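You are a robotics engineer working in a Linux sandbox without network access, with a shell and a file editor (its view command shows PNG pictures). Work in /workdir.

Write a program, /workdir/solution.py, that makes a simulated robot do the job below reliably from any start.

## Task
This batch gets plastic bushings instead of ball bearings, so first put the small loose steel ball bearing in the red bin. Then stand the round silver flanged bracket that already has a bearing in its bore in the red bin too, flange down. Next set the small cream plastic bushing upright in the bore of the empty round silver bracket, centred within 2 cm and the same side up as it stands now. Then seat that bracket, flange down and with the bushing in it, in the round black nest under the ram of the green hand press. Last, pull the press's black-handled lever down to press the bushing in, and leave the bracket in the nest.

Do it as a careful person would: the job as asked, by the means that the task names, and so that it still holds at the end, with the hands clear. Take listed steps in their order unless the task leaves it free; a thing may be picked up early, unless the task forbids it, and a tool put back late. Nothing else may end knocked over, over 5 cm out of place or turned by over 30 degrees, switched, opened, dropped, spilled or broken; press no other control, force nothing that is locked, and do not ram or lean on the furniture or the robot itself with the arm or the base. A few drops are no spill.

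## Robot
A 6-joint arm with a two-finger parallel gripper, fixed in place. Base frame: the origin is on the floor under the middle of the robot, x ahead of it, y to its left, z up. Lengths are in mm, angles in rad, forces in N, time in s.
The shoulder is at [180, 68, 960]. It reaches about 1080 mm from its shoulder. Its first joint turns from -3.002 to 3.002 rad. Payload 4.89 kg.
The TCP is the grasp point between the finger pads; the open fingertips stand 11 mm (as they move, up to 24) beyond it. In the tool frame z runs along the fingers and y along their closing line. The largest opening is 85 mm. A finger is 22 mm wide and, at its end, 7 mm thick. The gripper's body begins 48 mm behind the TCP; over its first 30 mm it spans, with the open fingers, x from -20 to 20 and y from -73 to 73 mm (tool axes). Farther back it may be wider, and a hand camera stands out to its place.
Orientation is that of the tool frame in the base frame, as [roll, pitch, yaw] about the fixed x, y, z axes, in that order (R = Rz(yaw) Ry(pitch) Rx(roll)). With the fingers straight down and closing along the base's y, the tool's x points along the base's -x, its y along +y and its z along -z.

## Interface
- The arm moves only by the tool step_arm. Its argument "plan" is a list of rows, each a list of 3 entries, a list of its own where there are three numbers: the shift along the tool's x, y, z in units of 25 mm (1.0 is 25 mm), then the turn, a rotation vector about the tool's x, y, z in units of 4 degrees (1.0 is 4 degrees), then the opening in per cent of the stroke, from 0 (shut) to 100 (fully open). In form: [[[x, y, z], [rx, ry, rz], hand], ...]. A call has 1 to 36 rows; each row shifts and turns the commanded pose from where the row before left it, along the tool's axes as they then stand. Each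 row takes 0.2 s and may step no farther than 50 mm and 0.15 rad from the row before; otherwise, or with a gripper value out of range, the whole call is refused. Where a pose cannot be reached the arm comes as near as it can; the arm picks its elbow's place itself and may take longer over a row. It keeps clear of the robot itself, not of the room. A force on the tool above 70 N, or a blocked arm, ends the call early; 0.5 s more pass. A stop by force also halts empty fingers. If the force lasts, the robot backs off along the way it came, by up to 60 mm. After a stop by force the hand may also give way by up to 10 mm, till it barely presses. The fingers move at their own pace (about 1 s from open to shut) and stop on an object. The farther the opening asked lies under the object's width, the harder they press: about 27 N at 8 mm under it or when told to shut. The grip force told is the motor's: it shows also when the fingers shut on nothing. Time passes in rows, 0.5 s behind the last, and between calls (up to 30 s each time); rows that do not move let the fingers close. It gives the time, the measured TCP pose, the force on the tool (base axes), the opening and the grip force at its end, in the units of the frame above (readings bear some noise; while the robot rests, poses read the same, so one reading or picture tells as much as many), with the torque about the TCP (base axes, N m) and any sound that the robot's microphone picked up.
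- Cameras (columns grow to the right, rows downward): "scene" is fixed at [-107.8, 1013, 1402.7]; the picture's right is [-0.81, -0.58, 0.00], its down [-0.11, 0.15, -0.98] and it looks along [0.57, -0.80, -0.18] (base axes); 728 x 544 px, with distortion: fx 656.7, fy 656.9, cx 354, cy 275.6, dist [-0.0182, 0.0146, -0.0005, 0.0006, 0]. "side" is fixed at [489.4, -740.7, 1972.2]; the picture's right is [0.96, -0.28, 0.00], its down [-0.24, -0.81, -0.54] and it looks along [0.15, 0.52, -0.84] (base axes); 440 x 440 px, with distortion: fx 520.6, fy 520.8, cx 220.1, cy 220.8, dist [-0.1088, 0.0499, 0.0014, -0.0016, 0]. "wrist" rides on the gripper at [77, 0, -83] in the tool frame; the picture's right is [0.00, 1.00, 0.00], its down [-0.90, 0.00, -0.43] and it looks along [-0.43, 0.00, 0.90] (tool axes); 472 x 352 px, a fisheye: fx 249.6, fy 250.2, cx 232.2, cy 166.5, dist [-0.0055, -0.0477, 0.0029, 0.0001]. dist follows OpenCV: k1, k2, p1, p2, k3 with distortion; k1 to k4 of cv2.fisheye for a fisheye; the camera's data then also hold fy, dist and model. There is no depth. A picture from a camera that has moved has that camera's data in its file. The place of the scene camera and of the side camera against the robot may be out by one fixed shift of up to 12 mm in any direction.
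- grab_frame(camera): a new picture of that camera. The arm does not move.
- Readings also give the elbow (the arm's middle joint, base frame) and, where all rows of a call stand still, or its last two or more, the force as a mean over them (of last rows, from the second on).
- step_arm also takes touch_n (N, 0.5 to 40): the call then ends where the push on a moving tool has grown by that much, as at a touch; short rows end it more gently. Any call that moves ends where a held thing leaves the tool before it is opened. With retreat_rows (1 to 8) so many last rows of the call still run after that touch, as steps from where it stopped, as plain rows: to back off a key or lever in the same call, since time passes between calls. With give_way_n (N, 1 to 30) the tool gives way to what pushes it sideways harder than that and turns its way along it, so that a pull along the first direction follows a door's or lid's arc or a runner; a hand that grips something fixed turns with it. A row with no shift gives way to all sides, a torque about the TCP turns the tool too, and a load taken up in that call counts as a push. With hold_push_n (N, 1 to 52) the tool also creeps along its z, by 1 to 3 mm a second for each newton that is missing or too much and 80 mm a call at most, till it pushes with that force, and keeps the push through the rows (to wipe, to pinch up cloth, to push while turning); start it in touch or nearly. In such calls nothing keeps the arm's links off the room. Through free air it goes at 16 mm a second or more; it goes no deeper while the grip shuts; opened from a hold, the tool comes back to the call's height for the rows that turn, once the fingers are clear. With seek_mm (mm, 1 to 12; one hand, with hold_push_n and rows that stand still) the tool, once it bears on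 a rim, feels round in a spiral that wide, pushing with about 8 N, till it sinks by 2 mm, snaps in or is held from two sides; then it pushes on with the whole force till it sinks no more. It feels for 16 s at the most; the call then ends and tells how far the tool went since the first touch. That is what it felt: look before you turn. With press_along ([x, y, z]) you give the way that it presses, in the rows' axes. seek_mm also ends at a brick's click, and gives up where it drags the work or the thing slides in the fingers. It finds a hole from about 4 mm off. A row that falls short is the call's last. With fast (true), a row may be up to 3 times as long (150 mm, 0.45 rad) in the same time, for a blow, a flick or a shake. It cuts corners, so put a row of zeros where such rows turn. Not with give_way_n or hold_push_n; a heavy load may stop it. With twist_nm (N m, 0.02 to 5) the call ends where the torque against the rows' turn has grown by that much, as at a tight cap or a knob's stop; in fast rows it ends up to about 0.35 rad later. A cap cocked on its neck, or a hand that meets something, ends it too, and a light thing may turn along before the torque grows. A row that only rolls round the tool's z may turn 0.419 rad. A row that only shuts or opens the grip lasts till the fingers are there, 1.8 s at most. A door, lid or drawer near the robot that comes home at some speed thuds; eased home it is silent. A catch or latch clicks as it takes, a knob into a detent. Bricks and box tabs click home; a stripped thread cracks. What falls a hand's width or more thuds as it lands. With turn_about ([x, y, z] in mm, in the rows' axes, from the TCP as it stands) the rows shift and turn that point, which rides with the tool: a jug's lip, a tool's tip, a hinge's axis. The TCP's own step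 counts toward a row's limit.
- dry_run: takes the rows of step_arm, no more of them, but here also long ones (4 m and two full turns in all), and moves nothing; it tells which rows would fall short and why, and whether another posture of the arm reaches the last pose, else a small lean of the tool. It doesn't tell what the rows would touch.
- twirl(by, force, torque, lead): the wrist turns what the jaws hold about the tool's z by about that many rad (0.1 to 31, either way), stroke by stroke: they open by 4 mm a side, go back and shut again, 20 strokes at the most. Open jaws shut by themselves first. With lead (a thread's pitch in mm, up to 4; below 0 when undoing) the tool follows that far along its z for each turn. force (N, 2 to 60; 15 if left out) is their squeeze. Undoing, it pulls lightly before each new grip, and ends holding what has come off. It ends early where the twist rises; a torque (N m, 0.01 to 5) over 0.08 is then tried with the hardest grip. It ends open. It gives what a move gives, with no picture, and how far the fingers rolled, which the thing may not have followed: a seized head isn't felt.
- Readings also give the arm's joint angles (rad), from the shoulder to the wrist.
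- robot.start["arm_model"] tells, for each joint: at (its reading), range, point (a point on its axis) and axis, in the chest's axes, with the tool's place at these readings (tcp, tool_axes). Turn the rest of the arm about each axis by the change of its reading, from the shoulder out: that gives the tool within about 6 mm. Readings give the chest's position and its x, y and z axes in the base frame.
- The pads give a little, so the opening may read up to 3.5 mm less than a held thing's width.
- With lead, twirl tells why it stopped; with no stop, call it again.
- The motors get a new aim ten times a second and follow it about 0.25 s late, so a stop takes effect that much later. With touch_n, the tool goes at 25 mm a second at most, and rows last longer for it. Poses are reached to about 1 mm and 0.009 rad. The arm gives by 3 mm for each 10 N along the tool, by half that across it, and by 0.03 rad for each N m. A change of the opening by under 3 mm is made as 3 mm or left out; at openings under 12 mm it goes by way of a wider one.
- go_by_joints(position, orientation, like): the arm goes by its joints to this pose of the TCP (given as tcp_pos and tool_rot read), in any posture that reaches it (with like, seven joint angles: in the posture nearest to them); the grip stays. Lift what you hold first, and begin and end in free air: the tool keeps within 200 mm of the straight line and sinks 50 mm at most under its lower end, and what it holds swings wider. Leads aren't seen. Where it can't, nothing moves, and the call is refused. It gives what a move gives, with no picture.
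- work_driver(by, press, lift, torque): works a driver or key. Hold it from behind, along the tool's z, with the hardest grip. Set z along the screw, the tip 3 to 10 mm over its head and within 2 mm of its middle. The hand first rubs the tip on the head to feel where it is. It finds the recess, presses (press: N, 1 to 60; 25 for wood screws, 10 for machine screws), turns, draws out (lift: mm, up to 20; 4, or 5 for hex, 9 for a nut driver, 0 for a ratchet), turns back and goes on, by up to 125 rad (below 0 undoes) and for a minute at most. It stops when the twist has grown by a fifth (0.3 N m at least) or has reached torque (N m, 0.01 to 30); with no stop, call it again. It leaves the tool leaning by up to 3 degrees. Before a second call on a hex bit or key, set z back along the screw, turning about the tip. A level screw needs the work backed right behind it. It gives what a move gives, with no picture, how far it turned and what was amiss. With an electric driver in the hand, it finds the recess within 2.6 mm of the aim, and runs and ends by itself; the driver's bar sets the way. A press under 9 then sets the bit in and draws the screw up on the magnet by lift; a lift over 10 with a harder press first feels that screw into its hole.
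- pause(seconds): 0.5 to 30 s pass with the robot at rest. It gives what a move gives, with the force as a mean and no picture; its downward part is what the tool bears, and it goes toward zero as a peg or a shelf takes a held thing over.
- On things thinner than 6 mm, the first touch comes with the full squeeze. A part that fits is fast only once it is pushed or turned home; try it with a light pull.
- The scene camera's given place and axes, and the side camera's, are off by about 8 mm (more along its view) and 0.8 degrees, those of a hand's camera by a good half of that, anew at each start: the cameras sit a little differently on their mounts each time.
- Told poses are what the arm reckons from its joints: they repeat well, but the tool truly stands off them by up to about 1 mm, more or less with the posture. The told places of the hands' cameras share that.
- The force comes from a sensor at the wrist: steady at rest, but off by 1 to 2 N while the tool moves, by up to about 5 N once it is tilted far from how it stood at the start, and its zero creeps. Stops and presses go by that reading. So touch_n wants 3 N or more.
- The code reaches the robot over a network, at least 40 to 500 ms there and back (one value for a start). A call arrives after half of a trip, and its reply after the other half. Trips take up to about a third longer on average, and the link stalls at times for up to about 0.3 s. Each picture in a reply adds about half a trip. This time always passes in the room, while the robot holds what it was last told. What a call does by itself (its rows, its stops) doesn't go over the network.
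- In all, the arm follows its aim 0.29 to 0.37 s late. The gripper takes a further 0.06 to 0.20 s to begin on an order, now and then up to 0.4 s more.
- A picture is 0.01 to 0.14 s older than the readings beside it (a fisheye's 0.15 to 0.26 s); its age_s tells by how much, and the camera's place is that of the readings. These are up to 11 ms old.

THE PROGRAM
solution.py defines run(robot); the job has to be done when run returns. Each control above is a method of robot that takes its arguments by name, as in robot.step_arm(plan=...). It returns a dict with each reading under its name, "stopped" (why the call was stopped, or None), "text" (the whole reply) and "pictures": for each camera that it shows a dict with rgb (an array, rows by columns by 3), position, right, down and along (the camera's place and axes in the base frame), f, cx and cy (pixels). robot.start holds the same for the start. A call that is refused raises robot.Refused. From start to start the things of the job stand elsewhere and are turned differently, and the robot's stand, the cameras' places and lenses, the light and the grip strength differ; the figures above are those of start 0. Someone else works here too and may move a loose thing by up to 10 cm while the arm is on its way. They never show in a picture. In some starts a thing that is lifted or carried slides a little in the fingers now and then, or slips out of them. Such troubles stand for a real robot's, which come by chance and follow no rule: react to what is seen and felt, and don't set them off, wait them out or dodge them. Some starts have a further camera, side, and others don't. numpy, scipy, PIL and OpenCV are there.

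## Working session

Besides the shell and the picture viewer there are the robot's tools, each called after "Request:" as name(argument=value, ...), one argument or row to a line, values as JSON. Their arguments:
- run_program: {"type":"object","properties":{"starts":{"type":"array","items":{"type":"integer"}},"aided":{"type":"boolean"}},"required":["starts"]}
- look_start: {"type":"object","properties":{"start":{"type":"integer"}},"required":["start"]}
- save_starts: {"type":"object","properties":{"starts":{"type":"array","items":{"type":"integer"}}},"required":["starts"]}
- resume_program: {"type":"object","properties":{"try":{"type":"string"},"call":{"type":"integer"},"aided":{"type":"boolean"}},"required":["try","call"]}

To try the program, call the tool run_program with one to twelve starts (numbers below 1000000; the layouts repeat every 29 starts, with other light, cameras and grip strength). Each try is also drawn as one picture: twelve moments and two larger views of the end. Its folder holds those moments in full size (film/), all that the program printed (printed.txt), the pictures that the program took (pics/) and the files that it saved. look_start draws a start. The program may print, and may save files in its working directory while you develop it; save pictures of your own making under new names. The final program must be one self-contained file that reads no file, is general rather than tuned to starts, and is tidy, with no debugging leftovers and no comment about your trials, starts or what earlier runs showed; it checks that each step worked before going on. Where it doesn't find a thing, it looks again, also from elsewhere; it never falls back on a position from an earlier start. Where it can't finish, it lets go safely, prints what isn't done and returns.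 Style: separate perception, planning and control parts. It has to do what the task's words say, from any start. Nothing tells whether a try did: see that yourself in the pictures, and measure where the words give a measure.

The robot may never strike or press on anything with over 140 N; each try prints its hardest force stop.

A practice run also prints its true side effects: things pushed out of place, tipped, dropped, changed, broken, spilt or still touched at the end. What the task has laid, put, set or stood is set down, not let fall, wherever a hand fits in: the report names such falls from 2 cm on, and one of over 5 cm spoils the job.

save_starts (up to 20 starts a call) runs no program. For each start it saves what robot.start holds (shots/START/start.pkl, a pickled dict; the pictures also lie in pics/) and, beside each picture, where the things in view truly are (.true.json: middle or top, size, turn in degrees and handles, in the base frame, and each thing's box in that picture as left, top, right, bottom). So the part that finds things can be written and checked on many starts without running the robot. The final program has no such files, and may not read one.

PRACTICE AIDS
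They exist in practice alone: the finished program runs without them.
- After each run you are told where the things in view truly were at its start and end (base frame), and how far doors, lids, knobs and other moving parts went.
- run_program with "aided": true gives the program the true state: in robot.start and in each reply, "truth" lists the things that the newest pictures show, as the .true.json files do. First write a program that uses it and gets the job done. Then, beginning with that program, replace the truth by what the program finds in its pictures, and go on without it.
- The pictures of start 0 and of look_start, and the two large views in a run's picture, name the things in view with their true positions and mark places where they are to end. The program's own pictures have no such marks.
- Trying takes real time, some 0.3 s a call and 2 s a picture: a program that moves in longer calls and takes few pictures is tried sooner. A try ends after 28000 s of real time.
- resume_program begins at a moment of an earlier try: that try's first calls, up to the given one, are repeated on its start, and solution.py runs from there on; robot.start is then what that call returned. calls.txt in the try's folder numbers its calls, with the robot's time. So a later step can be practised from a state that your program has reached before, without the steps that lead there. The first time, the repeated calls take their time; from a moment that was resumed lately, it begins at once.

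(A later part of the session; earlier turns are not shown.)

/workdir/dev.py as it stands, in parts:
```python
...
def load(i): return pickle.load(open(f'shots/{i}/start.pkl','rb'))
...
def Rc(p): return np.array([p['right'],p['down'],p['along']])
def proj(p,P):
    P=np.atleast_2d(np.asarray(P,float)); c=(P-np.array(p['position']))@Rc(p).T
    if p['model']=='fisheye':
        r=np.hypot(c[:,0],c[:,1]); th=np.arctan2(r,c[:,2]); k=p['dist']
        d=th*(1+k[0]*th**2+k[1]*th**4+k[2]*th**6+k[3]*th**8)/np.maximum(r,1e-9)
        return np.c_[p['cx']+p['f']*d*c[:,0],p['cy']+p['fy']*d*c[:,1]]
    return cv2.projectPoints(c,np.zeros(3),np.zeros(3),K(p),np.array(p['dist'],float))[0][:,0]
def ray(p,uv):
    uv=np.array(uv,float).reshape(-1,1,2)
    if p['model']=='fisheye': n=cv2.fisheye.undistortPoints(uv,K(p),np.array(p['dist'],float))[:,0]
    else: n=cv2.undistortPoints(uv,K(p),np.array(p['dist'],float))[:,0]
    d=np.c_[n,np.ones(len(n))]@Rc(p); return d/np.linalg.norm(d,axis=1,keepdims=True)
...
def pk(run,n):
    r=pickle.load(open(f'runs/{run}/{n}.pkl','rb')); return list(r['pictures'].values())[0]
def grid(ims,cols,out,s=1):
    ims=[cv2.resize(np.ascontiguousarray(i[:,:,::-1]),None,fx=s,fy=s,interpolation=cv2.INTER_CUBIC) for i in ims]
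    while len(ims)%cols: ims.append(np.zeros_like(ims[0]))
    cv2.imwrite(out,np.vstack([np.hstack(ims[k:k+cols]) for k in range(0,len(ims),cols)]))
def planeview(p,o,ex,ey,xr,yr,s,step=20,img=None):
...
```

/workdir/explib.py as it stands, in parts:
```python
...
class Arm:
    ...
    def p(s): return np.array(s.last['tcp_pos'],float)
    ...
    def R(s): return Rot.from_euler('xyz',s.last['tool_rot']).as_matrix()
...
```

Request:
run_program(
  starts=[1,6,19,29,8,11],
  aided=true,
)

```text
start 1: the program ran to its end; ended at 54 s after 35 calls; force stops 0; side effects: none; picture: runs/007_start1/film.png
truly, at the start (base frame, mm): ball bearing middle [749.0, 3.0, 754.0], turned 89.0 degrees; red reject bin middle [913.0, -70.0, 787.0], turned 154.0 degrees; loaded bearing bracket middle [878.0, -246.0, 758.0], turned 164.0 degrees; red reject bin top [913.0, -70.0, 753.0], turned 154.0 degrees; drive coupling middle [972.0, 140.0, 758.0], turned 111.0 degrees; bearing bracket middle [823.0, 104.0, 758.0], turned 57.0 degrees; line press nest top [790.0, -380.0, 800.0], turned -90.0 degrees; line press lever middle [849.0, -434.0, 1265.0], turned to -0.0 degrees (shut 0.0, open 100.0)
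truly, at the end (base frame, mm): ball bearing middle [749.0, 3.0, 754.0], turned 89.0 degrees; red reject bin middle [865.0, -88.0, 787.0], turned 155.0 degrees; loaded bearing bracket middle [878.0, -246.0, 758.0], turned 164.0 degrees; red reject bin top [865.0, -88.0, 753.0], turned 155.0 degrees; drive coupling middle [972.0, 140.0, 758.0], turned 111.0 degrees; bearing bracket middle [823.0, 104.0, 758.0], turned 57.0 degrees; line press nest top [790.0, -380.0, 800.0], turned -90.0 degrees; line press lever middle [849.0, -434.0, 1265.0], turned to -0.0 degrees (shut 0.0, open 100.0); ball bearing middle [878.0, -246.0, 768.0], slid to 0.0 (shut 0.0, open 6.0); line press ram middle [790.0, -380.0, 1025.0], slid to 0.0 (shut 0.0, open 40.0); tape roll middle [820.0, -550.0, 822.0], turned -150.0 degrees; tape roll middle [820.0, -550.0, 774.0], turned 180.0 degrees
truly, parts that move: line press lever turns from 0 (shut) to 100 (open) degrees: -0 at the start, -0 to -0 on the way, -0 at the end; line press ram slides from 0 (shut) to 40 (open) mm: 0 at the start, 0 to 0 on the way, 0 at the end; power meter power switch turns from 0 (shut) to 50 (open) degrees: -0 at the start, -0 to -0 on the way, -0 at the end; voltage source dial turns from 0 (shut) to 240 (open) degrees: 0 at the start, 0 to 0 on the way, 0 at the end; ball bearing slides from 0 (shut) to 6 (open) mm: 0 at the start, 0 to 0 on the way, 0 at the end
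go [ 500  -50 1300] -> [499.5, -49.4, 1299.8] re [0.002 0.002 0.003] F [-0.8, -0.4, -0.3] w 85.3  t 2.7 []
go [ 590. -130. 1200.] -> [589.5, -129.2, 1199.2] re [0.002 0.    0.003] F [-0.7, -0.1, -0.4] w 85.3  t 4.8 []
go [ 590. -130. 1200.] -> [589.7, -129.1, 1199.7] re [-0.002  0.007  0.001] F [-0.3, -1.1, -0.6] w 85.3  t 7.8 []
go [ 590.   20. 1300.] -> [588.9, 20.7, 1299.9] re [ 0.002  0.001 -0.003] F [0.0, -1.9, -0.6] w 85.3  t 10.4 []
go [ 590. -380. 1300.] -> [589.9, -379.0, 1299.7] re [ 0.002  0.001 -0.003] F [0.0, -1.2, -1.0] w 85.3  t 14.0 []
go [ 570. -380. 1000.] -> [570.2, -379.0, 999.4] re [-0.002  0.002 -0.002] F [-0.1, -1.3, -0.4] w 85.3  t 17.2 []
go [ 630. -510.  900.] -> [629.7, -508.1, 899.4] re [-0.001 -0.002 -0.005] F [0.3, -0.9, -0.2] w 85.3  t 19.8 []
go [ 640. -380.  900.] -> [639.9, -378.9, 899.7] re [ 0.005  0.    -0.001] F [0.1, -1.4, -0.3] w 85.3  t 22.6 []
go [ 670. -250.  900.] -> [670.0, -248.9, 899.5] re [-0.004 -0.    -0.002] F [-0.7, -0.7, -0.4] w 85.3  t 25.6 []
go [ 770. -180.  950.] -> [770.1, -179.1, 949.8] re [-0.002  0.004 -0.003] F [-0.3, -0.1, 0.0] w 85.3  t 28.1 []
go [ 850. -180.  900.] -> [849.8, -178.3, 899.4] re [-0.002  0.002 -0.003] F [-0.9, -0.1, 0.0] w 85.3  t 30.7 []
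go [790. -80. 900.] -> [789.5, -78.7, 899.8] re [-0.002 -0.003  0.001] F [0.0, -0.1, 0.2] w 85.3  t 33.7 []
go [770. -80. 900.] -> [769.4, -78.9, 899.8] re [-0.002  0.    -0.004] F [-0.1, -0.3, 0.1] w 85.3  t 37.5 []
go [770. -80. 870.] -> [769.7, -79.0, 870.0] re [-0.005  0.002  0.001] F [-0.4, -0.2, -0.1] w 85.3  t 41.3 []
go [770. -80. 950.] -> [769.3, -79.2, 949.9] re [-0.002  0.002 -0.   ] F [0.0, -0.2, -1.0] w 85.3  t 44.7 []
go [730. -80. 950.] -> [729.4, -79.1, 950.0] re [-0.002  0.006 -0.001] F [0.7, -0.9, -0.2] w 85.3  t 47.8 []
go [770.  70. 950.] -> [768.8, 71.4, 949.2] re [ 0.001 -0.003  0.002] F [-0.7, -0.8, -0.4] w 85.3  t 51.2 []
go [ 770. -130.  870.] -> [769.6, -128.9, 869.3] re [ 0.001 -0.003  0.002] F [-0.5, 0.1, 0.3] w 85.3  t 54.0 []

start 6: the program ran to its end; ended at 54 s after 35 calls; force stops 0; side effects: none; picture: runs/007_start6/film.png
truly, at the start (base frame, mm): ball bearing middle [711.0, -199.0, 754.0], turned -40.0 degrees; red reject bin middle [925.0, -25.0, 787.0], turned -61.0 degrees; loaded bearing bracket middle [971.0, -320.0, 758.0], turned -173.0 degrees; red reject bin top [925.0, -25.0, 753.0], turned -61.0 degrees; drive coupling middle [780.0, -306.0, 758.0], turned -131.0 degrees; bearing bracket middle [770.0, -220.0, 758.0], turned 163.0 degrees; line press nest top [790.0, -430.0, 800.0], turned -90.0 degrees; line press lever middle [849.0, -484.0, 1265.0], turned to -0.0 degrees (shut 0.0, open 100.0)
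truly, at the end (base frame, mm): ball bearing middle [711.0, -199.0, 754.0], turned -40.0 degrees; red reject bin middle [925.0, -25.0, 787.0], turned -61.0 degrees; loaded bearing bracket middle [971.0, -320.0, 758.0], turned -173.0 degrees; red reject bin top [925.0, -25.0, 753.0], turned -61.0 degrees; drive coupling middle [780.0, -306.0, 758.0], turned -131.0 degrees; bearing bracket middle [770.0, -220.0, 758.0], turned 163.0 degrees; line press nest top [790.0, -430.0, 800.0], turned -90.0 degrees; line press lever middle [849.0, -484.0, 1265.0], turned to -0.0 degrees (shut 0.0, open 100.0); ball bearing middle [971.0, -320.0, 768.0], slid to 0.0 (shut 0.0, open 6.0); line press ram middle [790.0, -430.0, 1025.0], slid to 0.0 (shut 0.0, open 40.0)
truly, parts that move: line press lever turns from 0 (shut) to 100 (open) degrees: -0 at the start, -0 to -0 on the way, -0 at the end; line press ram slides from 0 (shut) to 40 (open) mm: 0 at the start, 0 to 0 on the way, 0 at the end; power meter power switch turns from 0 (shut) to 50 (open) degrees: -0 at the start, -0 to -0 on the way, -0 at the end; voltage source power switch turns from 0 (shut) to 50 (open) degrees: -0 at the start, -0 to -0 on the way, -0 at the end; voltage source dial turns from 0 (shut) to 240 (open) degrees: 0 at the start, 0 to 0 on the way, 0 at the end; ball bearing slides from 0 (shut) to 6 (open) mm: 0 at the start, 0 to 0 on the way, 0 at the end
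go [ 500  -50 1300] -> [500.2, -49.6, 1299.4] re [-0.002  0.002  0.002] F [0.9, 0.4, -0.6] w 85.3  t 2.4 []
go [ 590. -180. 1200.] -> [590.3, -179.8, 1199.2] re [-0.002 -0.     0.002] F [0.5, -0.2, -0.4] w 85.3  t 4.8 []
go [ 590. -180. 1200.] -> [590.1, -179.4, 1199.7] re [ 0.002 -0.004  0.004] F [0.3, -1.5, 2.1] w 85.3  t 7.8 []
go [ 590.  -30. 1300.] -> [590.3, -29.9, 1299.9] re [ 0.001 -0.002  0.003] F [2.0, -1.4, 3.2] w 85.3  t 10.3 []
go [ 590. -430. 1300.] -> [589.4, -429.6, 1299.2] re [-0.    -0.002  0.003] F [2.1, -0.9, 3.0] w 85.3  t 13.9 []
go [ 570. -430. 1000.] -> [570.1, -429.6, 999.4] re [0.    0.    0.002] F [1.7, -0.6, 2.8] w 85.3  t 17.1 []
go [ 630. -560.  900.] -> [630.2, -559.7, 899.5] re [-0.002 -0.002  0.   ] F [0.8, 0.2, 0.2] w 85.3  t 19.6 []
go [ 640. -430.  900.] -> [640.2, -429.8, 900.0] re [ 0.003 -0.002  0.004] F [0.0, -1.2, 0.4] w 85.3  t 22.4 []
go [ 670. -300.  900.] -> [670.5, -299.7, 900.0] re [ 0.    -0.     0.003] F [0.3, 0.3, 2.4] w 85.3  t 25.4 []
go [ 770. -230.  950.] -> [770.0, -229.8, 949.8] re [-0.003  0.002  0.002] F [0.9, 0.2, -1.0] w 85.3  t 27.9 []
go [ 850. -230.  900.] -> [851.1, -229.3, 900.1] re [-0.002 -0.     0.006] F [1.0, 1.0, 2.2] w 85.3  t 30.5 []
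go [ 790. -130.  900.] -> [790.8, -129.9, 900.5] re [0.    0.002 0.   ] F [1.0, -0.2, -0.2] w 85.3  t 33.5 []
go [ 770. -130.  900.] -> [771.0, -130.1, 899.9] re [-0.006  0.004  0.001] F [0.7, 0.2, -1.1] w 85.3  t 37.3 []
go [ 770. -130.  870.] -> [771.0, -129.9, 870.4] re [-0.002 -0.002  0.004] F [0.3, 0.6, -0.7] w 85.3  t 41.0 []
go [ 770. -130.  950.] -> [770.8, -129.8, 950.5] re [ 0.004 -0.003  0.004] F [0.6, 0.0, -0.6] w 85.3  t 44.4 []
go [ 730. -130.  950.] -> [730.8, -130.5, 950.2] re [ 0.002 -0.    -0.003] F [1.8, -1.0, -0.8] w 85.3  t 47.5 []
go [770.  20. 950.] -> [770.8, 20.0, 950.3] re [-0.    -0.     0.001] F [0.3, -0.6, 0.1] w 85.3  t 50.9 []
go [ 770. -180.  870.] -> [770.4, -179.9, 869.7] re [-0.    -0.001  0.001] F [0.3, 0.3, 0.2] w 85.3  t 53.7 []

start 19: the program ran to its end; ended at 61 s after 35 calls; force stops 0; side effects: none; picture: runs/007_start19/film.png
truly, at the start (base frame, mm): ball bearing middle [718.0, -32.0, 754.0], turned -148.0 degrees; red reject bin middle [997.0, -166.0, 787.0], turned -75.0 degrees; loaded bearing bracket middle [781.0, -257.0, 758.0], turned -5.0 degrees; red reject bin top [997.0, -166.0, 753.0], turned -75.0 degrees; drive coupling middle [977.0, 121.0, 758.0], turned 59.0 degrees; bearing bracket middle [836.0, -84.0, 758.0], turned 143.0 degrees; line press nest top [790.0, -380.0, 800.0], turned -90.0 degrees; line press lever middle [849.0, -434.0, 1265.0], turned to -0.0 degrees (shut 0.0, open 100.0)
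truly, at the end (base frame, mm): ball bearing middle [718.0, -32.0, 754.0], turned -148.0 degrees; red reject bin middle [997.0, -166.0, 787.0], turned -75.0 degrees; loaded bearing bracket middle [781.0, -257.0, 758.0], turned -5.0 degrees; red reject bin top [997.0, -166.0, 753.0], turned -75.0 degrees; drive coupling middle [977.0, 121.0, 758.0], turned 59.0 degrees; bearing bracket middle [836.0, -84.0, 758.0], turned 143.0 degrees; line press nest top [790.0, -380.0, 800.0], turned -90.0 degrees; line press lever middle [849.0, -434.0, 1265.0], turned to -0.0 degrees (shut 0.0, open 100.0); ball bearing middle [781.0, -257.0, 768.0], slid to 0.0 (shut 0.0, open 6.0); line press ram middle [790.0, -380.0, 1025.0], slid to 0.0 (shut 0.0, open 40.0)
truly, parts that move: line press lever turns from 0 (shut) to 100 (open) degrees: -0 at the start, -0 to -0 on the way, -0 at the end; line press ram slides from 0 (shut) to 40 (open) mm: 0 at the start, 0 to 0 on the way, 0 at the end; power meter power switch turns from 0 (shut) to 50 (open) degrees: -0 at the start, -0 to -0 on the way, -0 at the end; voltage source power switch turns from 0 (shut) to 50 (open) degrees: -0 at the start, -0 to -0 on the way, -0 at the end; voltage source dial turns from 0 (shut) to 240 (open) degrees: 0 at the start, 0 to 0 on the way, 0 at the end; ball bearing slides from 0 (shut) to 6 (open) mm: 0 at the start, 0 to 0 on the way, 0 at the end
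go [ 500  -50 1300] -> [499.8, -49.7, 1300.0] re [0.    0.002 0.001] F [0.0, 0.5, 0.8] w 85.0  t 2.2 []
go [ 590. -130. 1200.] -> [589.5, -130.1, 1200.3] re [0.    0.    0.001] F [-0.2, 1.1, -0.1] w 85.0  t 4.6 []
go [ 590. -130. 1200.] -> [589.6, -130.2, 1200.7] re [-0.     0.     0.001] F [1.5, 0.1, 1.1] w 85.0  t 8.0 []
go [ 590.   20. 1300.] -> [589.1, 19.9, 1300.3] re [-0.002 -0.002  0.003] F [3.7, -2.0, 2.4] w 85.0  t 10.9 []
go [ 590. -380. 1300.] -> [590.5, -380.4, 1299.9] re [-0.002 -0.002  0.002] F [3.8, -0.9, 2.2] w 85.0  t 14.9 []
go [ 570. -380. 1000.] -> [570.3, -380.4, 1000.5] re [-0.001  0.    -0.003] F [2.4, -0.4, 2.4] w 85.0  t 18.5 []
go [ 630. -510.  900.] -> [630.0, -509.6, 900.4] re [-0.002  0.     0.   ] F [1.8, -0.4, 0.0] w 85.0  t 21.5 []
go [ 640. -380.  900.] -> [640.3, -380.7, 901.0] re [ 0.002 -0.004 -0.003] F [0.0, 0.4, 0.5] w 85.0  t 24.6 []
go [ 670. -250.  900.] -> [669.9, -250.5, 900.0] re [ 0.     0.002 -0.006] F [-0.4, 0.2, 1.9] w 85.0  t 28.1 []
go [ 770. -180.  950.] -> [769.9, -179.9, 950.2] re [ 0.003 -0.001 -0.002] F [-0.6, 0.6, 0.6] w 85.0  t 31.1 []
go [ 850. -180.  900.] -> [850.1, -179.6, 900.1] re [-0.003 -0.003 -0.004] F [-0.5, 0.6, 1.9] w 85.0  t 34.0 []
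go [790. -80. 900.] -> [789.6, -80.6, 900.1] re [-0.002 -0.002  0.002] F [0.0, 0.3, 0.0] w 85.0  t 37.4 []
go [770. -80. 900.] -> [769.8, -80.5, 900.3] re [-0.002 -0.002 -0.002] F [0.2, 0.4, 0.0] w 85.0  t 41.6 []
go [770. -80. 870.] -> [770.2, -80.7, 869.9] re [-0.004  0.    -0.001] F [-0.6, 0.1, 0.4] w 85.0  t 45.9 []
go [770. -80. 950.] -> [769.8, -80.6, 950.4] re [-0.001  0.    -0.   ] F [-0.3, 0.6, -0.3] w 85.0  t 49.7 []
go [730. -80. 950.] -> [729.6, -80.2, 950.3] re [ 0.001 -0.     0.   ] F [1.8, -0.3, -0.5] w 85.0  t 53.3 []
go [770.  70. 950.] -> [769.8, 69.7, 949.9] re [ 0.    -0.001 -0.004] F [0.0, 0.1, 0.4] w 85.0  t 57.0 []
go [ 770. -130.  870.] -> [769.2, -130.0, 870.0] re [ 0.    -0.    -0.004] F [0.1, 0.9, 0.7] w 85.0  t 60.2 []

start 29: the program ran to its end; ended at 56 s after 35 calls; force stops 0; side effects: none; picture: runs/007_start29/film.png
truly, at the start (base frame, mm): ball bearing middle [925.0, -164.0, 754.0], turned 40.0 degrees; red reject bin middle [909.0, 27.0, 787.0], turned -49.0 degrees; loaded bearing bracket middle [703.0, -221.0, 758.0], turned 66.0 degrees; red reject bin top [909.0, 27.0, 753.0], turned -49.0 degrees; drive coupling middle [793.0, 190.0, 758.0], turned 129.0 degrees; bearing bracket middle [709.0, -33.0, 758.0], turned 88.0 degrees; line press nest top [740.0, -380.0, 800.0], turned -90.0 degrees; line press lever middle [799.0, -434.0, 1265.0], turned to -0.0 degrees (shut 0.0, open 100.0)
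truly, at the end (base frame, mm): ball bearing middle [925.0, -164.0, 754.0], turned 40.0 degrees; red reject bin middle [909.0, 27.0, 787.0], turned -49.0 degrees; loaded bearing bracket middle [703.0, -221.0, 758.0], turned 66.0 degrees; red reject bin top [909.0, 27.0, 753.0], turned -49.0 degrees; drive coupling middle [793.0, 190.0, 758.0], turned 129.0 degrees; bearing bracket middle [709.0, -33.0, 758.0], turned 88.0 degrees; line press nest top [740.0, -380.0, 800.0], turned -90.0 degrees; line press lever middle [799.0, -434.0, 1265.0], turned to -0.0 degrees (shut 0.0, open 100.0); ball bearing middle [703.0, -221.0, 768.0], slid to 0.0 (shut 0.0, open 6.0); line press ram middle [740.0, -380.0, 1025.0], slid to 0.0 (shut 0.0, open 40.0); tape roll middle [706.0, -550.0, 822.0], turned -150.0 degrees; tape roll middle [706.0, -550.0, 774.0], turned 180.0 degrees
truly, parts that move: line press lever turns from 0 (shut) to 100 (open) degrees: -0 at the start, -0 to -0 on the way, -0 at the end; line press ram slides from 0 (shut) to 40 (open) mm: 0 at the start, 0 to 0 on the way, 0 at the end; power meter power switch turns from 0 (shut) to 50 (open) degrees: -0 at the start, -0 to -0 on the way, -0 at the end; voltage source power switch turns from 0 (shut) to 50 (open) degrees: -0 at the start, -0 to -0 on the way, -0 at the end; voltage source dial turns from 0 (shut) to 240 (open) degrees: 0 at the start, 0 to 0 on the way, 0 at the end; ball bearing slides from 0 (shut) to 6 (open) mm: 0 at the start, 0 to 0 on the way, 0 at the end
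go [ 500  -50 1300] -> [500.1, -50.3, 1300.2] re [-0.002  0.002 -0.001] F [0.0, -0.2, 0.7] w 85.1  t 2.8 []
go [ 540. -130. 1200.] -> [539.7, -129.9, 1200.2] re [-0.     0.    -0.001] F [-0.3, -0.1, 0.3] w 85.1  t 5.0 []
go [ 540. -130. 1200.] -> [539.4, -129.5, 1200.0] re [-0.001  0.001 -0.   ] F [0.8, 0.3, -0.3] w 85.1  t 8.1 []
go [ 540.   20. 1300.] -> [539.5, 20.2, 1300.1] re [ 0.002  0.    -0.001] F [1.7, 1.3, -0.3] w 85.1  t 10.8 []
go [ 540. -380. 1300.] -> [539.9, -380.0, 1299.7] re [ 0.002  0.    -0.001] F [1.6, 2.3, -0.5] w 85.1  t 14.4 []
go [ 520. -380. 1000.] -> [519.4, -379.9, 999.6] re [ 0.003 -0.004  0.002] F [0.9, 1.0, -0.3] w 85.1  t 17.7 []
go [ 580. -510.  900.] -> [579.5, -509.4, 899.8] re [0.001 0.    0.001] F [1.6, 1.2, -0.5] w 85.1  t 20.3 []
go [ 590. -380.  900.] -> [589.9, -380.1, 900.0] re [ 0.002 -0.002 -0.003] F [0.6, 0.0, -0.5] w 85.1  t 23.2 []
go [ 620. -250.  900.] -> [619.7, -249.9, 900.1] re [ 0.003 -0.003  0.003] F [-0.5, 0.0, -0.2] w 85.1  t 26.3 []
go [ 720. -180.  950.] -> [719.7, -180.0, 950.2] re [ 0.    -0.001 -0.002] F [-0.5, -0.3, 0.0] w 85.1  t 28.9 []
go [ 800. -180.  900.] -> [799.9, -179.6, 899.6] re [-0.002  0.002 -0.002] F [-1.6, -0.2, 0.9] w 85.1  t 31.6 []
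go [740. -80. 900.] -> [739.3, -80.4, 899.6] re [ 0.    -0.002  0.   ] F [0.3, -0.5, 0.5] w 85.1  t 34.6 []
go [720. -80. 900.] -> [719.3, -80.1, 899.6] re [0.006 0.002 0.003] F [0.5, -0.1, -0.2] w 85.1  t 38.5 []
go [720. -80. 870.] -> [719.7, -80.1, 870.0] re [-0.004  0.002  0.006] F [0.1, -0.3, 0.3] w 85.1  t 42.4 []
go [720. -80. 950.] -> [719.5, -80.0, 950.3] re [ 0.002 -0.    -0.   ] F [0.3, -0.1, -0.1] w 85.1  t 45.9 []
go [680. -80. 950.] -> [679.6, -80.4, 950.9] re [0.002 0.002 0.001] F [1.5, 0.0, -1.0] w 85.1  t 49.2 []
go [720.  70. 950.] -> [720.2, 70.1, 950.1] re [ 0.002 -0.003  0.001] F [0.0, -0.5, -0.4] w 85.1  t 52.6 []
go [ 720. -130.  870.] -> [719.4, -130.3, 869.8] re [ 0.002 -0.003  0.001] F [0.6, 0.7, -0.4] w 85.1  t 55.5 []

start 8: the program ran to its end; ended at 63 s after 35 calls; force stops 0; side effects: none; picture: runs/007_start8/film.png
truly, at the start (base frame, mm): ball bearing middle [661.0, -61.0, 754.0], turned 77.0 degrees; red reject bin middle [946.0, -190.0, 787.0], turned -102.0 degrees; loaded bearing bracket middle [726.0, -198.0, 758.0], turned -29.0 degrees; red reject bin top [946.0, -190.0, 753.0], turned -102.0 degrees; drive coupling middle [661.0, -134.0, 758.0], turned 152.0 degrees; bearing bracket middle [812.0, -51.0, 758.0], turned 26.0 degrees; line press nest top [740.0, -380.0, 800.0], turned -90.0 degrees; line press lever middle [799.0, -434.0, 1265.0], turned to -0.0 degrees (shut 0.0, open 100.0)
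truly, at the end (base frame, mm): ball bearing middle [661.0, -61.0, 754.0], turned 77.0 degrees; red reject bin middle [946.0, -190.0, 787.0], turned -102.0 degrees; loaded bearing bracket middle [726.0, -198.0, 758.0], turned -29.0 degrees; red reject bin top [946.0, -190.0, 753.0], turned -102.0 degrees; drive coupling middle [661.0, -134.0, 758.0], turned 152.0 degrees; bearing bracket middle [812.0, -51.0, 758.0], turned 26.0 degrees; line press nest top [740.0, -380.0, 800.0], turned -90.0 degrees; line press lever middle [799.0, -434.0, 1265.0], turned to -0.0 degrees (shut 0.0, open 100.0); ball bearing middle [726.0, -198.0, 768.0], slid to 0.0 (shut 0.0, open 6.0); line press ram middle [740.0, -380.0, 1025.0], slid to 0.0 (shut 0.0, open 40.0)
truly, parts that move: line press lever turns from 0 (shut) to 100 (open) degrees: -0 at the start, -0 to -0 on the way, -0 at the end; line press ram slides from 0 (shut) to 40 (open) mm: 0 at the start, 0 to 0 on the way, 0 at the end; power meter power switch turns from 0 (shut) to 50 (open) degrees: -0 at the start, -0 to -0 on the way, -0 at the end; voltage source power switch turns from 0 (shut) to 50 (open) degrees: -0 at the start, -0 to -0 on the way, -0 at the end; voltage source dial turns from 0 (shut) to 240 (open) degrees: 0 at the start, 0 to 0 on the way, 0 at the end; ball bearing slides from 0 (shut) to 6 (open) mm: 0 at the start, 0 to 0 on the way, 0 at the end
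go [ 500  -50 1300] -> [500.2, -49.7, 1299.8] re [0.    0.002 0.002] F [-0.6, 0.0, -0.1] w 85.0  t 2.9 []
go [ 540. -130. 1200.] -> [539.9, -129.7, 1200.3] re [0.    0.    0.002] F [-0.3, 0.3, 0.2] w 85.0  t 5.3 []
go [ 540. -130. 1200.] -> [540.2, -129.7, 1200.0] re [-0.001 -0.002  0.003] F [-1.5, 0.2, 3.1] w 85.0  t 8.8 []
go [ 540.   20. 1300.] -> [540.3, 20.2, 1299.9] re [-0.001 -0.004  0.001] F [-1.9, 0.0, 4.0] w 85.0  t 12.0 []
go [ 540. -380. 1300.] -> [540.1, -380.1, 1299.7] re [-0.002 -0.002  0.   ] F [-1.6, 0.5, 4.4] w 85.0  t 16.0 []
go [ 520. -380. 1000.] -> [520.5, -379.6, 1000.5] re [-0.     0.002  0.001] F [-1.8, 0.1, 4.1] w 85.0  t 19.7 []
go [ 580. -510.  900.] -> [580.5, -509.4, 900.0] re [-0.005  0.     0.001] F [-1.6, 0.6, 4.2] w 85.0  t 22.7 []
go [ 590. -380.  900.] -> [590.3, -380.2, 900.3] re [ 0.003 -0.002 -0.001] F [-0.5, -0.1, 1.6] w 85.0  t 26.0 []
go [ 620. -250.  900.] -> [620.9, -250.2, 900.3] re [-0.005 -0.003 -0.001] F [-1.0, -0.6, 1.1] w 85.0  t 29.4 []
go [ 720. -180.  950.] -> [720.2, -179.7, 949.9] re [-0.004 -0.003 -0.   ] F [-0.8, 0.1, -0.3] w 85.0  t 32.5 []
go [ 800. -180.  900.] -> [800.1, -178.9, 900.0] re [-0.005 -0.002 -0.003] F [-0.7, -0.9, -1.2] w 85.0  t 35.5 []
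go [740. -80. 900.] -> [740.4, -79.5, 899.9] re [ 0.001 -0.004 -0.002] F [-0.1, -0.5, -0.2] w 85.0  t 38.9 []
go [720. -80. 900.] -> [720.3, -79.7, 900.0] re [ 0.002 -0.002 -0.002] F [0.1, 0.4, 0.1] w 85.0  t 43.2 []
go [720. -80. 870.] -> [720.1, -80.0, 870.1] re [-0.002 -0.002 -0.001] F [-0.1, 0.1, 0.2] w 85.0  t 47.5 []
go [720. -80. 950.] -> [720.2, -79.8, 950.8] re [ 0.001 -0.    -0.001] F [-0.1, -0.1, 0.0] w 85.0  t 51.3 []
go [680. -80. 950.] -> [680.3, -79.9, 950.7] re [-0.001  0.002 -0.001] F [-0.5, 0.0, 1.8] w 85.0  t 54.9 []
go [720.  70. 950.] -> [720.2, 70.0, 950.4] re [ 0.002 -0.003 -0.005] F [-1.1, -1.1, 1.4] w 85.0  t 58.8 []
go [ 720. -130.  870.] -> [719.8, -129.6, 870.2] re [ 0.002 -0.003 -0.005] F [-1.2, -0.3, 1.2] w 85.0  t 62.0 []

start 11: the program ran to its end; ended at 59 s after 35 calls; force stops 0; side effects: none; picture: runs/007_start11/film.png
truly, at the start (base frame, mm): ball bearing middle [858.0, -237.0, 754.0], turned 126.0 degrees; red reject bin middle [1004.0, -160.0, 787.0], turned -88.0 degrees; loaded bearing bracket middle [853.0, -313.0, 758.0], turned 108.0 degrees; red reject bin top [1004.0, -160.0, 753.0], turned -88.0 degrees; drive coupling middle [884.0, 21.0, 758.0], turned -96.0 degrees; bearing bracket middle [787.0, 69.0, 758.0], turned -121.0 degrees; line press nest top [790.0, -430.0, 800.0], turned -90.0 degrees; line press lever middle [849.0, -484.0, 1265.0], turned to -0.0 degrees (shut 0.0, open 100.0)
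truly, at the end (base frame, mm): ball bearing middle [858.0, -237.0, 754.0], turned 126.0 degrees; red reject bin middle [1004.0, -160.0, 787.0], turned -88.0 degrees; loaded bearing bracket middle [853.0, -313.0, 758.0], turned 108.0 degrees; red reject bin top [1004.0, -160.0, 753.0], turned -88.0 degrees; drive coupling middle [884.0, 21.0, 758.0], turned -96.0 degrees; bearing bracket middle [787.0, 69.0, 758.0], turned -121.0 degrees; line press nest top [790.0, -430.0, 800.0], turned -90.0 degrees; line press lever middle [849.0, -484.0, 1265.0], turned to -0.0 degrees (shut 0.0, open 100.0); ball bearing middle [853.0, -313.0, 768.0], slid to 0.0 (shut 0.0, open 6.0); line press ram middle [790.0, -430.0, 1025.0], slid to 0.0 (shut 0.0, open 40.0); tape roll middle [848.0, -600.0, 822.0], turned -150.0 degrees; tape roll middle [848.0, -600.0, 774.0], turned 180.0 degrees
truly, parts that move: line press lever turns from 0 (shut) to 100 (open) degrees: -0 at the start, -0 to -0 on the way, -0 at the end; line press ram slides from 0 (shut) to 40 (open) mm: 0 at the start, 0 to 0 on the way, 0 at the end; power meter power switch turns from 0 (shut) to 50 (open) degrees: -0 at the start, -0 to -0 on the way, -0 at the end; voltage source power switch turns from 0 (shut) to 50 (open) degrees: -0 at the start, -0 to -0 on the way, -0 at the end; voltage source dial turns from 0 (shut) to 240 (open) degrees: 0 at the start, 0 to 0 on the way, 0 at the end; ball bearing slides from 0 (shut) to 6 (open) mm: 0 at the start, 0 to 0 on the way, 0 at the end
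go [ 500  -50 1300] -> [500.0, -49.8, 1299.3] re [-0.  0. -0.] F [0.5, 0.2, 0.3] w 85.2  t 2.4 []
go [ 590. -180. 1200.] -> [589.6, -180.1, 1199.3] re [-0.    -0.002 -0.   ] F [0.1, 0.4, -0.1] w 85.2  t 5.1 []
go [ 590. -180. 1200.] -> [590.1, -180.1, 1199.6] re [ 0.002  0.005 -0.001] F [0.4, -0.3, 0.8] w 85.2  t 8.3 []
go [ 590.  -30. 1300.] -> [589.7, -30.0, 1299.8] re [0.002 0.003 0.002] F [-0.6, -0.5, 1.8] w 85.2  t 11.2 []
go [ 590. -430. 1300.] -> [590.1, -429.7, 1299.4] re [-0.     0.003  0.002] F [-0.6, 0.4, 2.7] w 85.2  t 15.1 []
go [ 570. -430. 1000.] -> [569.8, -429.9, 999.6] re [-0.002  0.002  0.002] F [0.2, -0.2, 1.7] w 85.2  t 18.5 []
go [ 630. -560.  900.] -> [629.6, -559.5, 899.3] re [ 0.001  0.001 -0.003] F [0.5, -1.2, 1.0] w 85.2  t 21.4 []
go [ 640. -430.  900.] -> [639.6, -429.8, 899.6] re [-0.002  0.    -0.001] F [0.7, -0.4, 0.0] w 85.2  t 24.5 []
go [ 670. -300.  900.] -> [670.0, -299.8, 899.8] re [-0.     0.004 -0.002] F [-0.4, 1.0, 0.5] w 85.2  t 27.7 []
go [ 770. -230.  950.] -> [769.5, -229.7, 949.4] re [ 0.002 -0.003  0.002] F [-0.3, 0.7, 0.0] w 85.2  t 30.6 []
go [ 850. -230.  900.] -> [849.7, -229.2, 899.0] re [-0.003 -0.    -0.002] F [-1.4, 2.1, 0.8] w 85.2  t 33.5 []
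go [ 790. -130.  900.] -> [790.1, -130.4, 899.2] re [0.002 0.    0.   ] F [0.1, -0.4, -0.2] w 85.2  t 36.8 []
go [ 770. -130.  900.] -> [769.2, -130.4, 899.2] re [-0.002 -0.002  0.001] F [0.9, -0.2, -0.1] w 85.2  t 40.8 []
go [ 770. -130.  870.] -> [769.6, -130.1, 869.4] re [-0.002 -0.002  0.006] F [0.2, 0.3, 0.4] w 85.2  t 44.9 []
go [ 770. -130.  950.] -> [769.0, -130.1, 950.0] re [ 0.002 -0.    -0.001] F [-0.2, -0.2, -0.4] w 85.2  t 48.5 []
go [ 730. -130.  950.] -> [729.6, -129.9, 950.3] re [-0.004  0.007 -0.003] F [0.9, -1.5, 0.2] w 85.2  t 52.0 []
go [770.  20. 950.] -> [769.4, 19.9, 949.6] re [ 0.    -0.    -0.002] F [0.4, -0.9, 0.0] w 85.2  t 55.7 []
go [ 770. -180.  870.] -> [769.3, -180.1, 869.5] re [ 0.    -0.002 -0.002] F [0.6, 0.0, 0.4] w 85.2  t 58.7 []
```

```bash
cd /workdir; cat > sfm.py <<'E'
from dev import *
from scipy.spatial.transform import Rotation as Rot
from scipy.optimize import least_squares
import sys, itertools
def corr(p,x):
    q=dict(p); R=Rc(p); q['position']=np.array(p['position'])+R.T@x[:3]
    R2=Rot.from_rotvec(np.radians(x[3:6])).as_matrix().T@R
    q['right'],q['down'],q['along']=R2; return q
def feats(p):
    g=cv2.cvtColor(p['rgb'],cv2.COLOR_RGB2GRAY); g=(255*(g/255.)**0.7).astype(np.uint8)
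    m=np.zeros(g.shape,np.uint8); cv2.circle(m,(232,166),235,255,-1); m[195:,:160]=0; m[195:,300:]=0; m[305:]=0
    pts=cv2.goodFeaturesToTrack(cv2.GaussianBlur(g,(0,0),1),250,0.02,6,mask=m,blockSize=5)[:,0]
    return g.astype(np.float32),m,pts
def match(pa,pb,Fa,Fb):
    # plane-induced patches (horizontal or facing), searched by depth, refined by ncc
    out=[]; ga,ma,pts=Fa; gb,mb,_=Fb; N=7
    off=np.stack(np.meshgrid(np.arange(-N-4,N+5),np.arange(-N-4,N+5)),-1).reshape(-1,2).astype(float)
    for pt in pts:
        rs=ray(pa,pt+off); r0=ray(pa,pt)[0]; T=cv2.getRectSubPix(ga,(2*N+1,2*N+1),tuple(map(float,pt)))
        if r0[2]>-0.2: continue
        best=(0,)
        for z in (750,758,766,774,783,792,800,825,846):
            P=pa['position']+rs*((z-pa['position'][2])/rs[:,2])[:,None]
            c=P[len(P)//2]
            if np.linalg.norm(c-pa['position'])>600: continue
            rb=c-pb['position']; db=np.linalg.norm(rb)
            if rb@r0/db<0.75 or not .55<db/np.linalg.norm(c-pa['position'])<1.8: continue
            uv=proj(pb,P); u=uv[len(uv)//2]
            if not(12<u[0]<460 and 12<u[1]<340) or not mb[int(u[1]),int(u[0])]: continue
            W=cv2.remap(gb,*uv.astype(np.float32).reshape(2*N+9,2*N+9,2).transpose(2,0,1),cv2.INTER_CUBIC)
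            S=cv2.matchTemplate(W,T,cv2.TM_CCOEFF_NORMED); j,i=np.unravel_index(S.argmax(),S.shape)
            if S[j,i]>best[0] and 0<i<8 and 0<j<8:
                dx=.5*(S[j,i-1]-S[j,i+1])/(S[j,i-1]-2*S[j,i]+S[j,i+1]); dy=.5*(S[j-1,i]-S[j+1,i])/(S[j-1,i]-2*S[j,i]+S[j+1,i])
                r=ray(pa,pt+[i-4+dx,j-4+dy])[0]; best=(S[j,i],proj(pb,pa['position']+r*(z-pa['position'][2])/r[2])[0])
        if best[0]>0.9: out.append((pt,best[1]))
    return out
def solve(run):
    V=[pk(run,'c%02d'%k) for k in (0,1,5,6,7,8,9,10,11,12,13,14,15,16)]; F=[feats(p) for p in V]; x=np.zeros(6)
    for it in range(3):
        C=[corr(p,x) for p in V]; M=[]
        for a,b in itertools.combinations(range(len(V)),2):
            m=match(C[a],C[b],F[a],F[b])
            if m: M.append((a,b,np.array([k[0] for k in m]),np.array([k[1] for k in m])))
        def res(x):
            C=[corr(p,x) for p in V]; o=[]
            for a,b,ua,ub in M:
                ra,rb=ray(C[a],ua),ray(C[b],ub); t=C[b]['position']-C[a]['position']
                na,nb=np.cross(t,ra),np.cross(t,rb)
                o.append(250*np.sum(na*rb,1)/np.sqrt((na**2).sum(1)+(nb**2).sum(1)))
            return np.concatenate(o)
        s=least_squares(res,x,loss='cauchy',f_scale=[1.5,.5,.3][it],diff_step=None,x_scale=[1,1,1,.2,.2,.2]); x=s.x
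    print(run,x.round(2),len(s.fun),np.median(abs(s.fun)).round(2),(0.3*np.sqrt(np.diag(np.linalg.inv(s.jac.T@s.jac)))).round(2),flush=True); return x
if __name__=='__main__':
    for i in sys.argv[1:]: np.save(f'cal_{i}.npy',solve(f'007_start{i}'))
E
export OMP_NUM_THREADS=1; (python3 sfm.py 1 6 19 & python3 sfm.py 29 8 11; wait)
```

```text
007_start29 [ 4.06 -0.97  4.13  0.1  -0.06  0.04] 260 0.31 [0.25 0.34 0.2  0.06 0.05 0.04]
007_start1 [ 6.07  0.91 -0.4  -0.08 -0.   -0.2 ] 273 0.45 [0.27 0.44 0.24 0.06 0.05 0.04]
007_start8 [-1.94  3.55  4.33 -0.21  0.16 -0.01] 255 0.21 [0.2  0.32 0.19 0.05 0.04 0.03]
007_start6 [-1.71  0.39 -2.27 -0.02  0.06 -0.15] 380 0.28 [0.21 0.29 0.19 0.05 0.04 0.03]
007_start11 [ 4.84  1.   -3.77 -0.55  0.17  0.26] 296 0.23 [0.33 0.32 0.22 0.05 0.06 0.03]
007_start19 [ 1.18 -0.07 -6.23  0.18  0.73 -0.08] 326 0.2 [0.21 0.28 0.18 0.05 0.04 0.03]
```

```bash
cd /workdir; cat >> dev.py <<'E'
from scipy.spatial.transform import Rotation as Rot
def corr(p,x):
    q=dict(p); R=Rc(p); q['position']=np.array(p['position'])+R.T@x[:3]
    R2=Rot.from_rotvec(np.radians(x[3:6])).as_matrix().T@R
    q['right'],q['down'],q['along']=R2; return q
def intool(run,n):
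    r=pickle.load(open(f'runs/{run}/{n}.pkl','rb')); p=r['pictures']['wrist']; t,R,w=r['pose']; q=dict(p)
    q['position']=R.T@(np.array(p['position'])-t)
    for k in('right','down','along'): q[k]=R.T@np.array(p[k])
    return q
E
python3 - <<'E'
from dev import *
np.set_printoptions(suppress=True,precision=4)
Q=[intool(f'007_start{i}','c%02d'%k) for i in (1,6,19,29,8,11) for k in range(17)]
for k in('position','right','down','along'): print(k,np.mean([q[k] for q in Q],0),np.std([q[k] for q in Q],0))
i=8; Q=[intool(f'007_start{i}','c%02d'%k) for k in range(17)]
q=dict(Q[0])
for k in('position','right','down','along'): q[k]=np.mean([a[k] for a in Q],0)
q['rgb']=(255*(np.mean([a['rgb'] for a in Q],0)/255)**.6).astype(np.uint8); q=corr(q,np.load(f'cal_{i}.npy'))
grid([planeview(q,[x,0,0],[0,1,0],[0,0,-1],(-10,85),(-20,75),6.5,10) for x in (-11,11,19.5)],3,'v/a.png')
E
```

```text
position [ 76.8487   0.1156 -82.9658] [0.1875 0.2226 0.1601]
right [-0.0001  1.      0.0002] [0.0011 0.     0.0013]
down [-0.9027 -0.     -0.4304] [0.0005 0.0012 0.0012]
along [-0.4304 -0.0002  0.9027] [0.0012 0.0012 0.0006]
```

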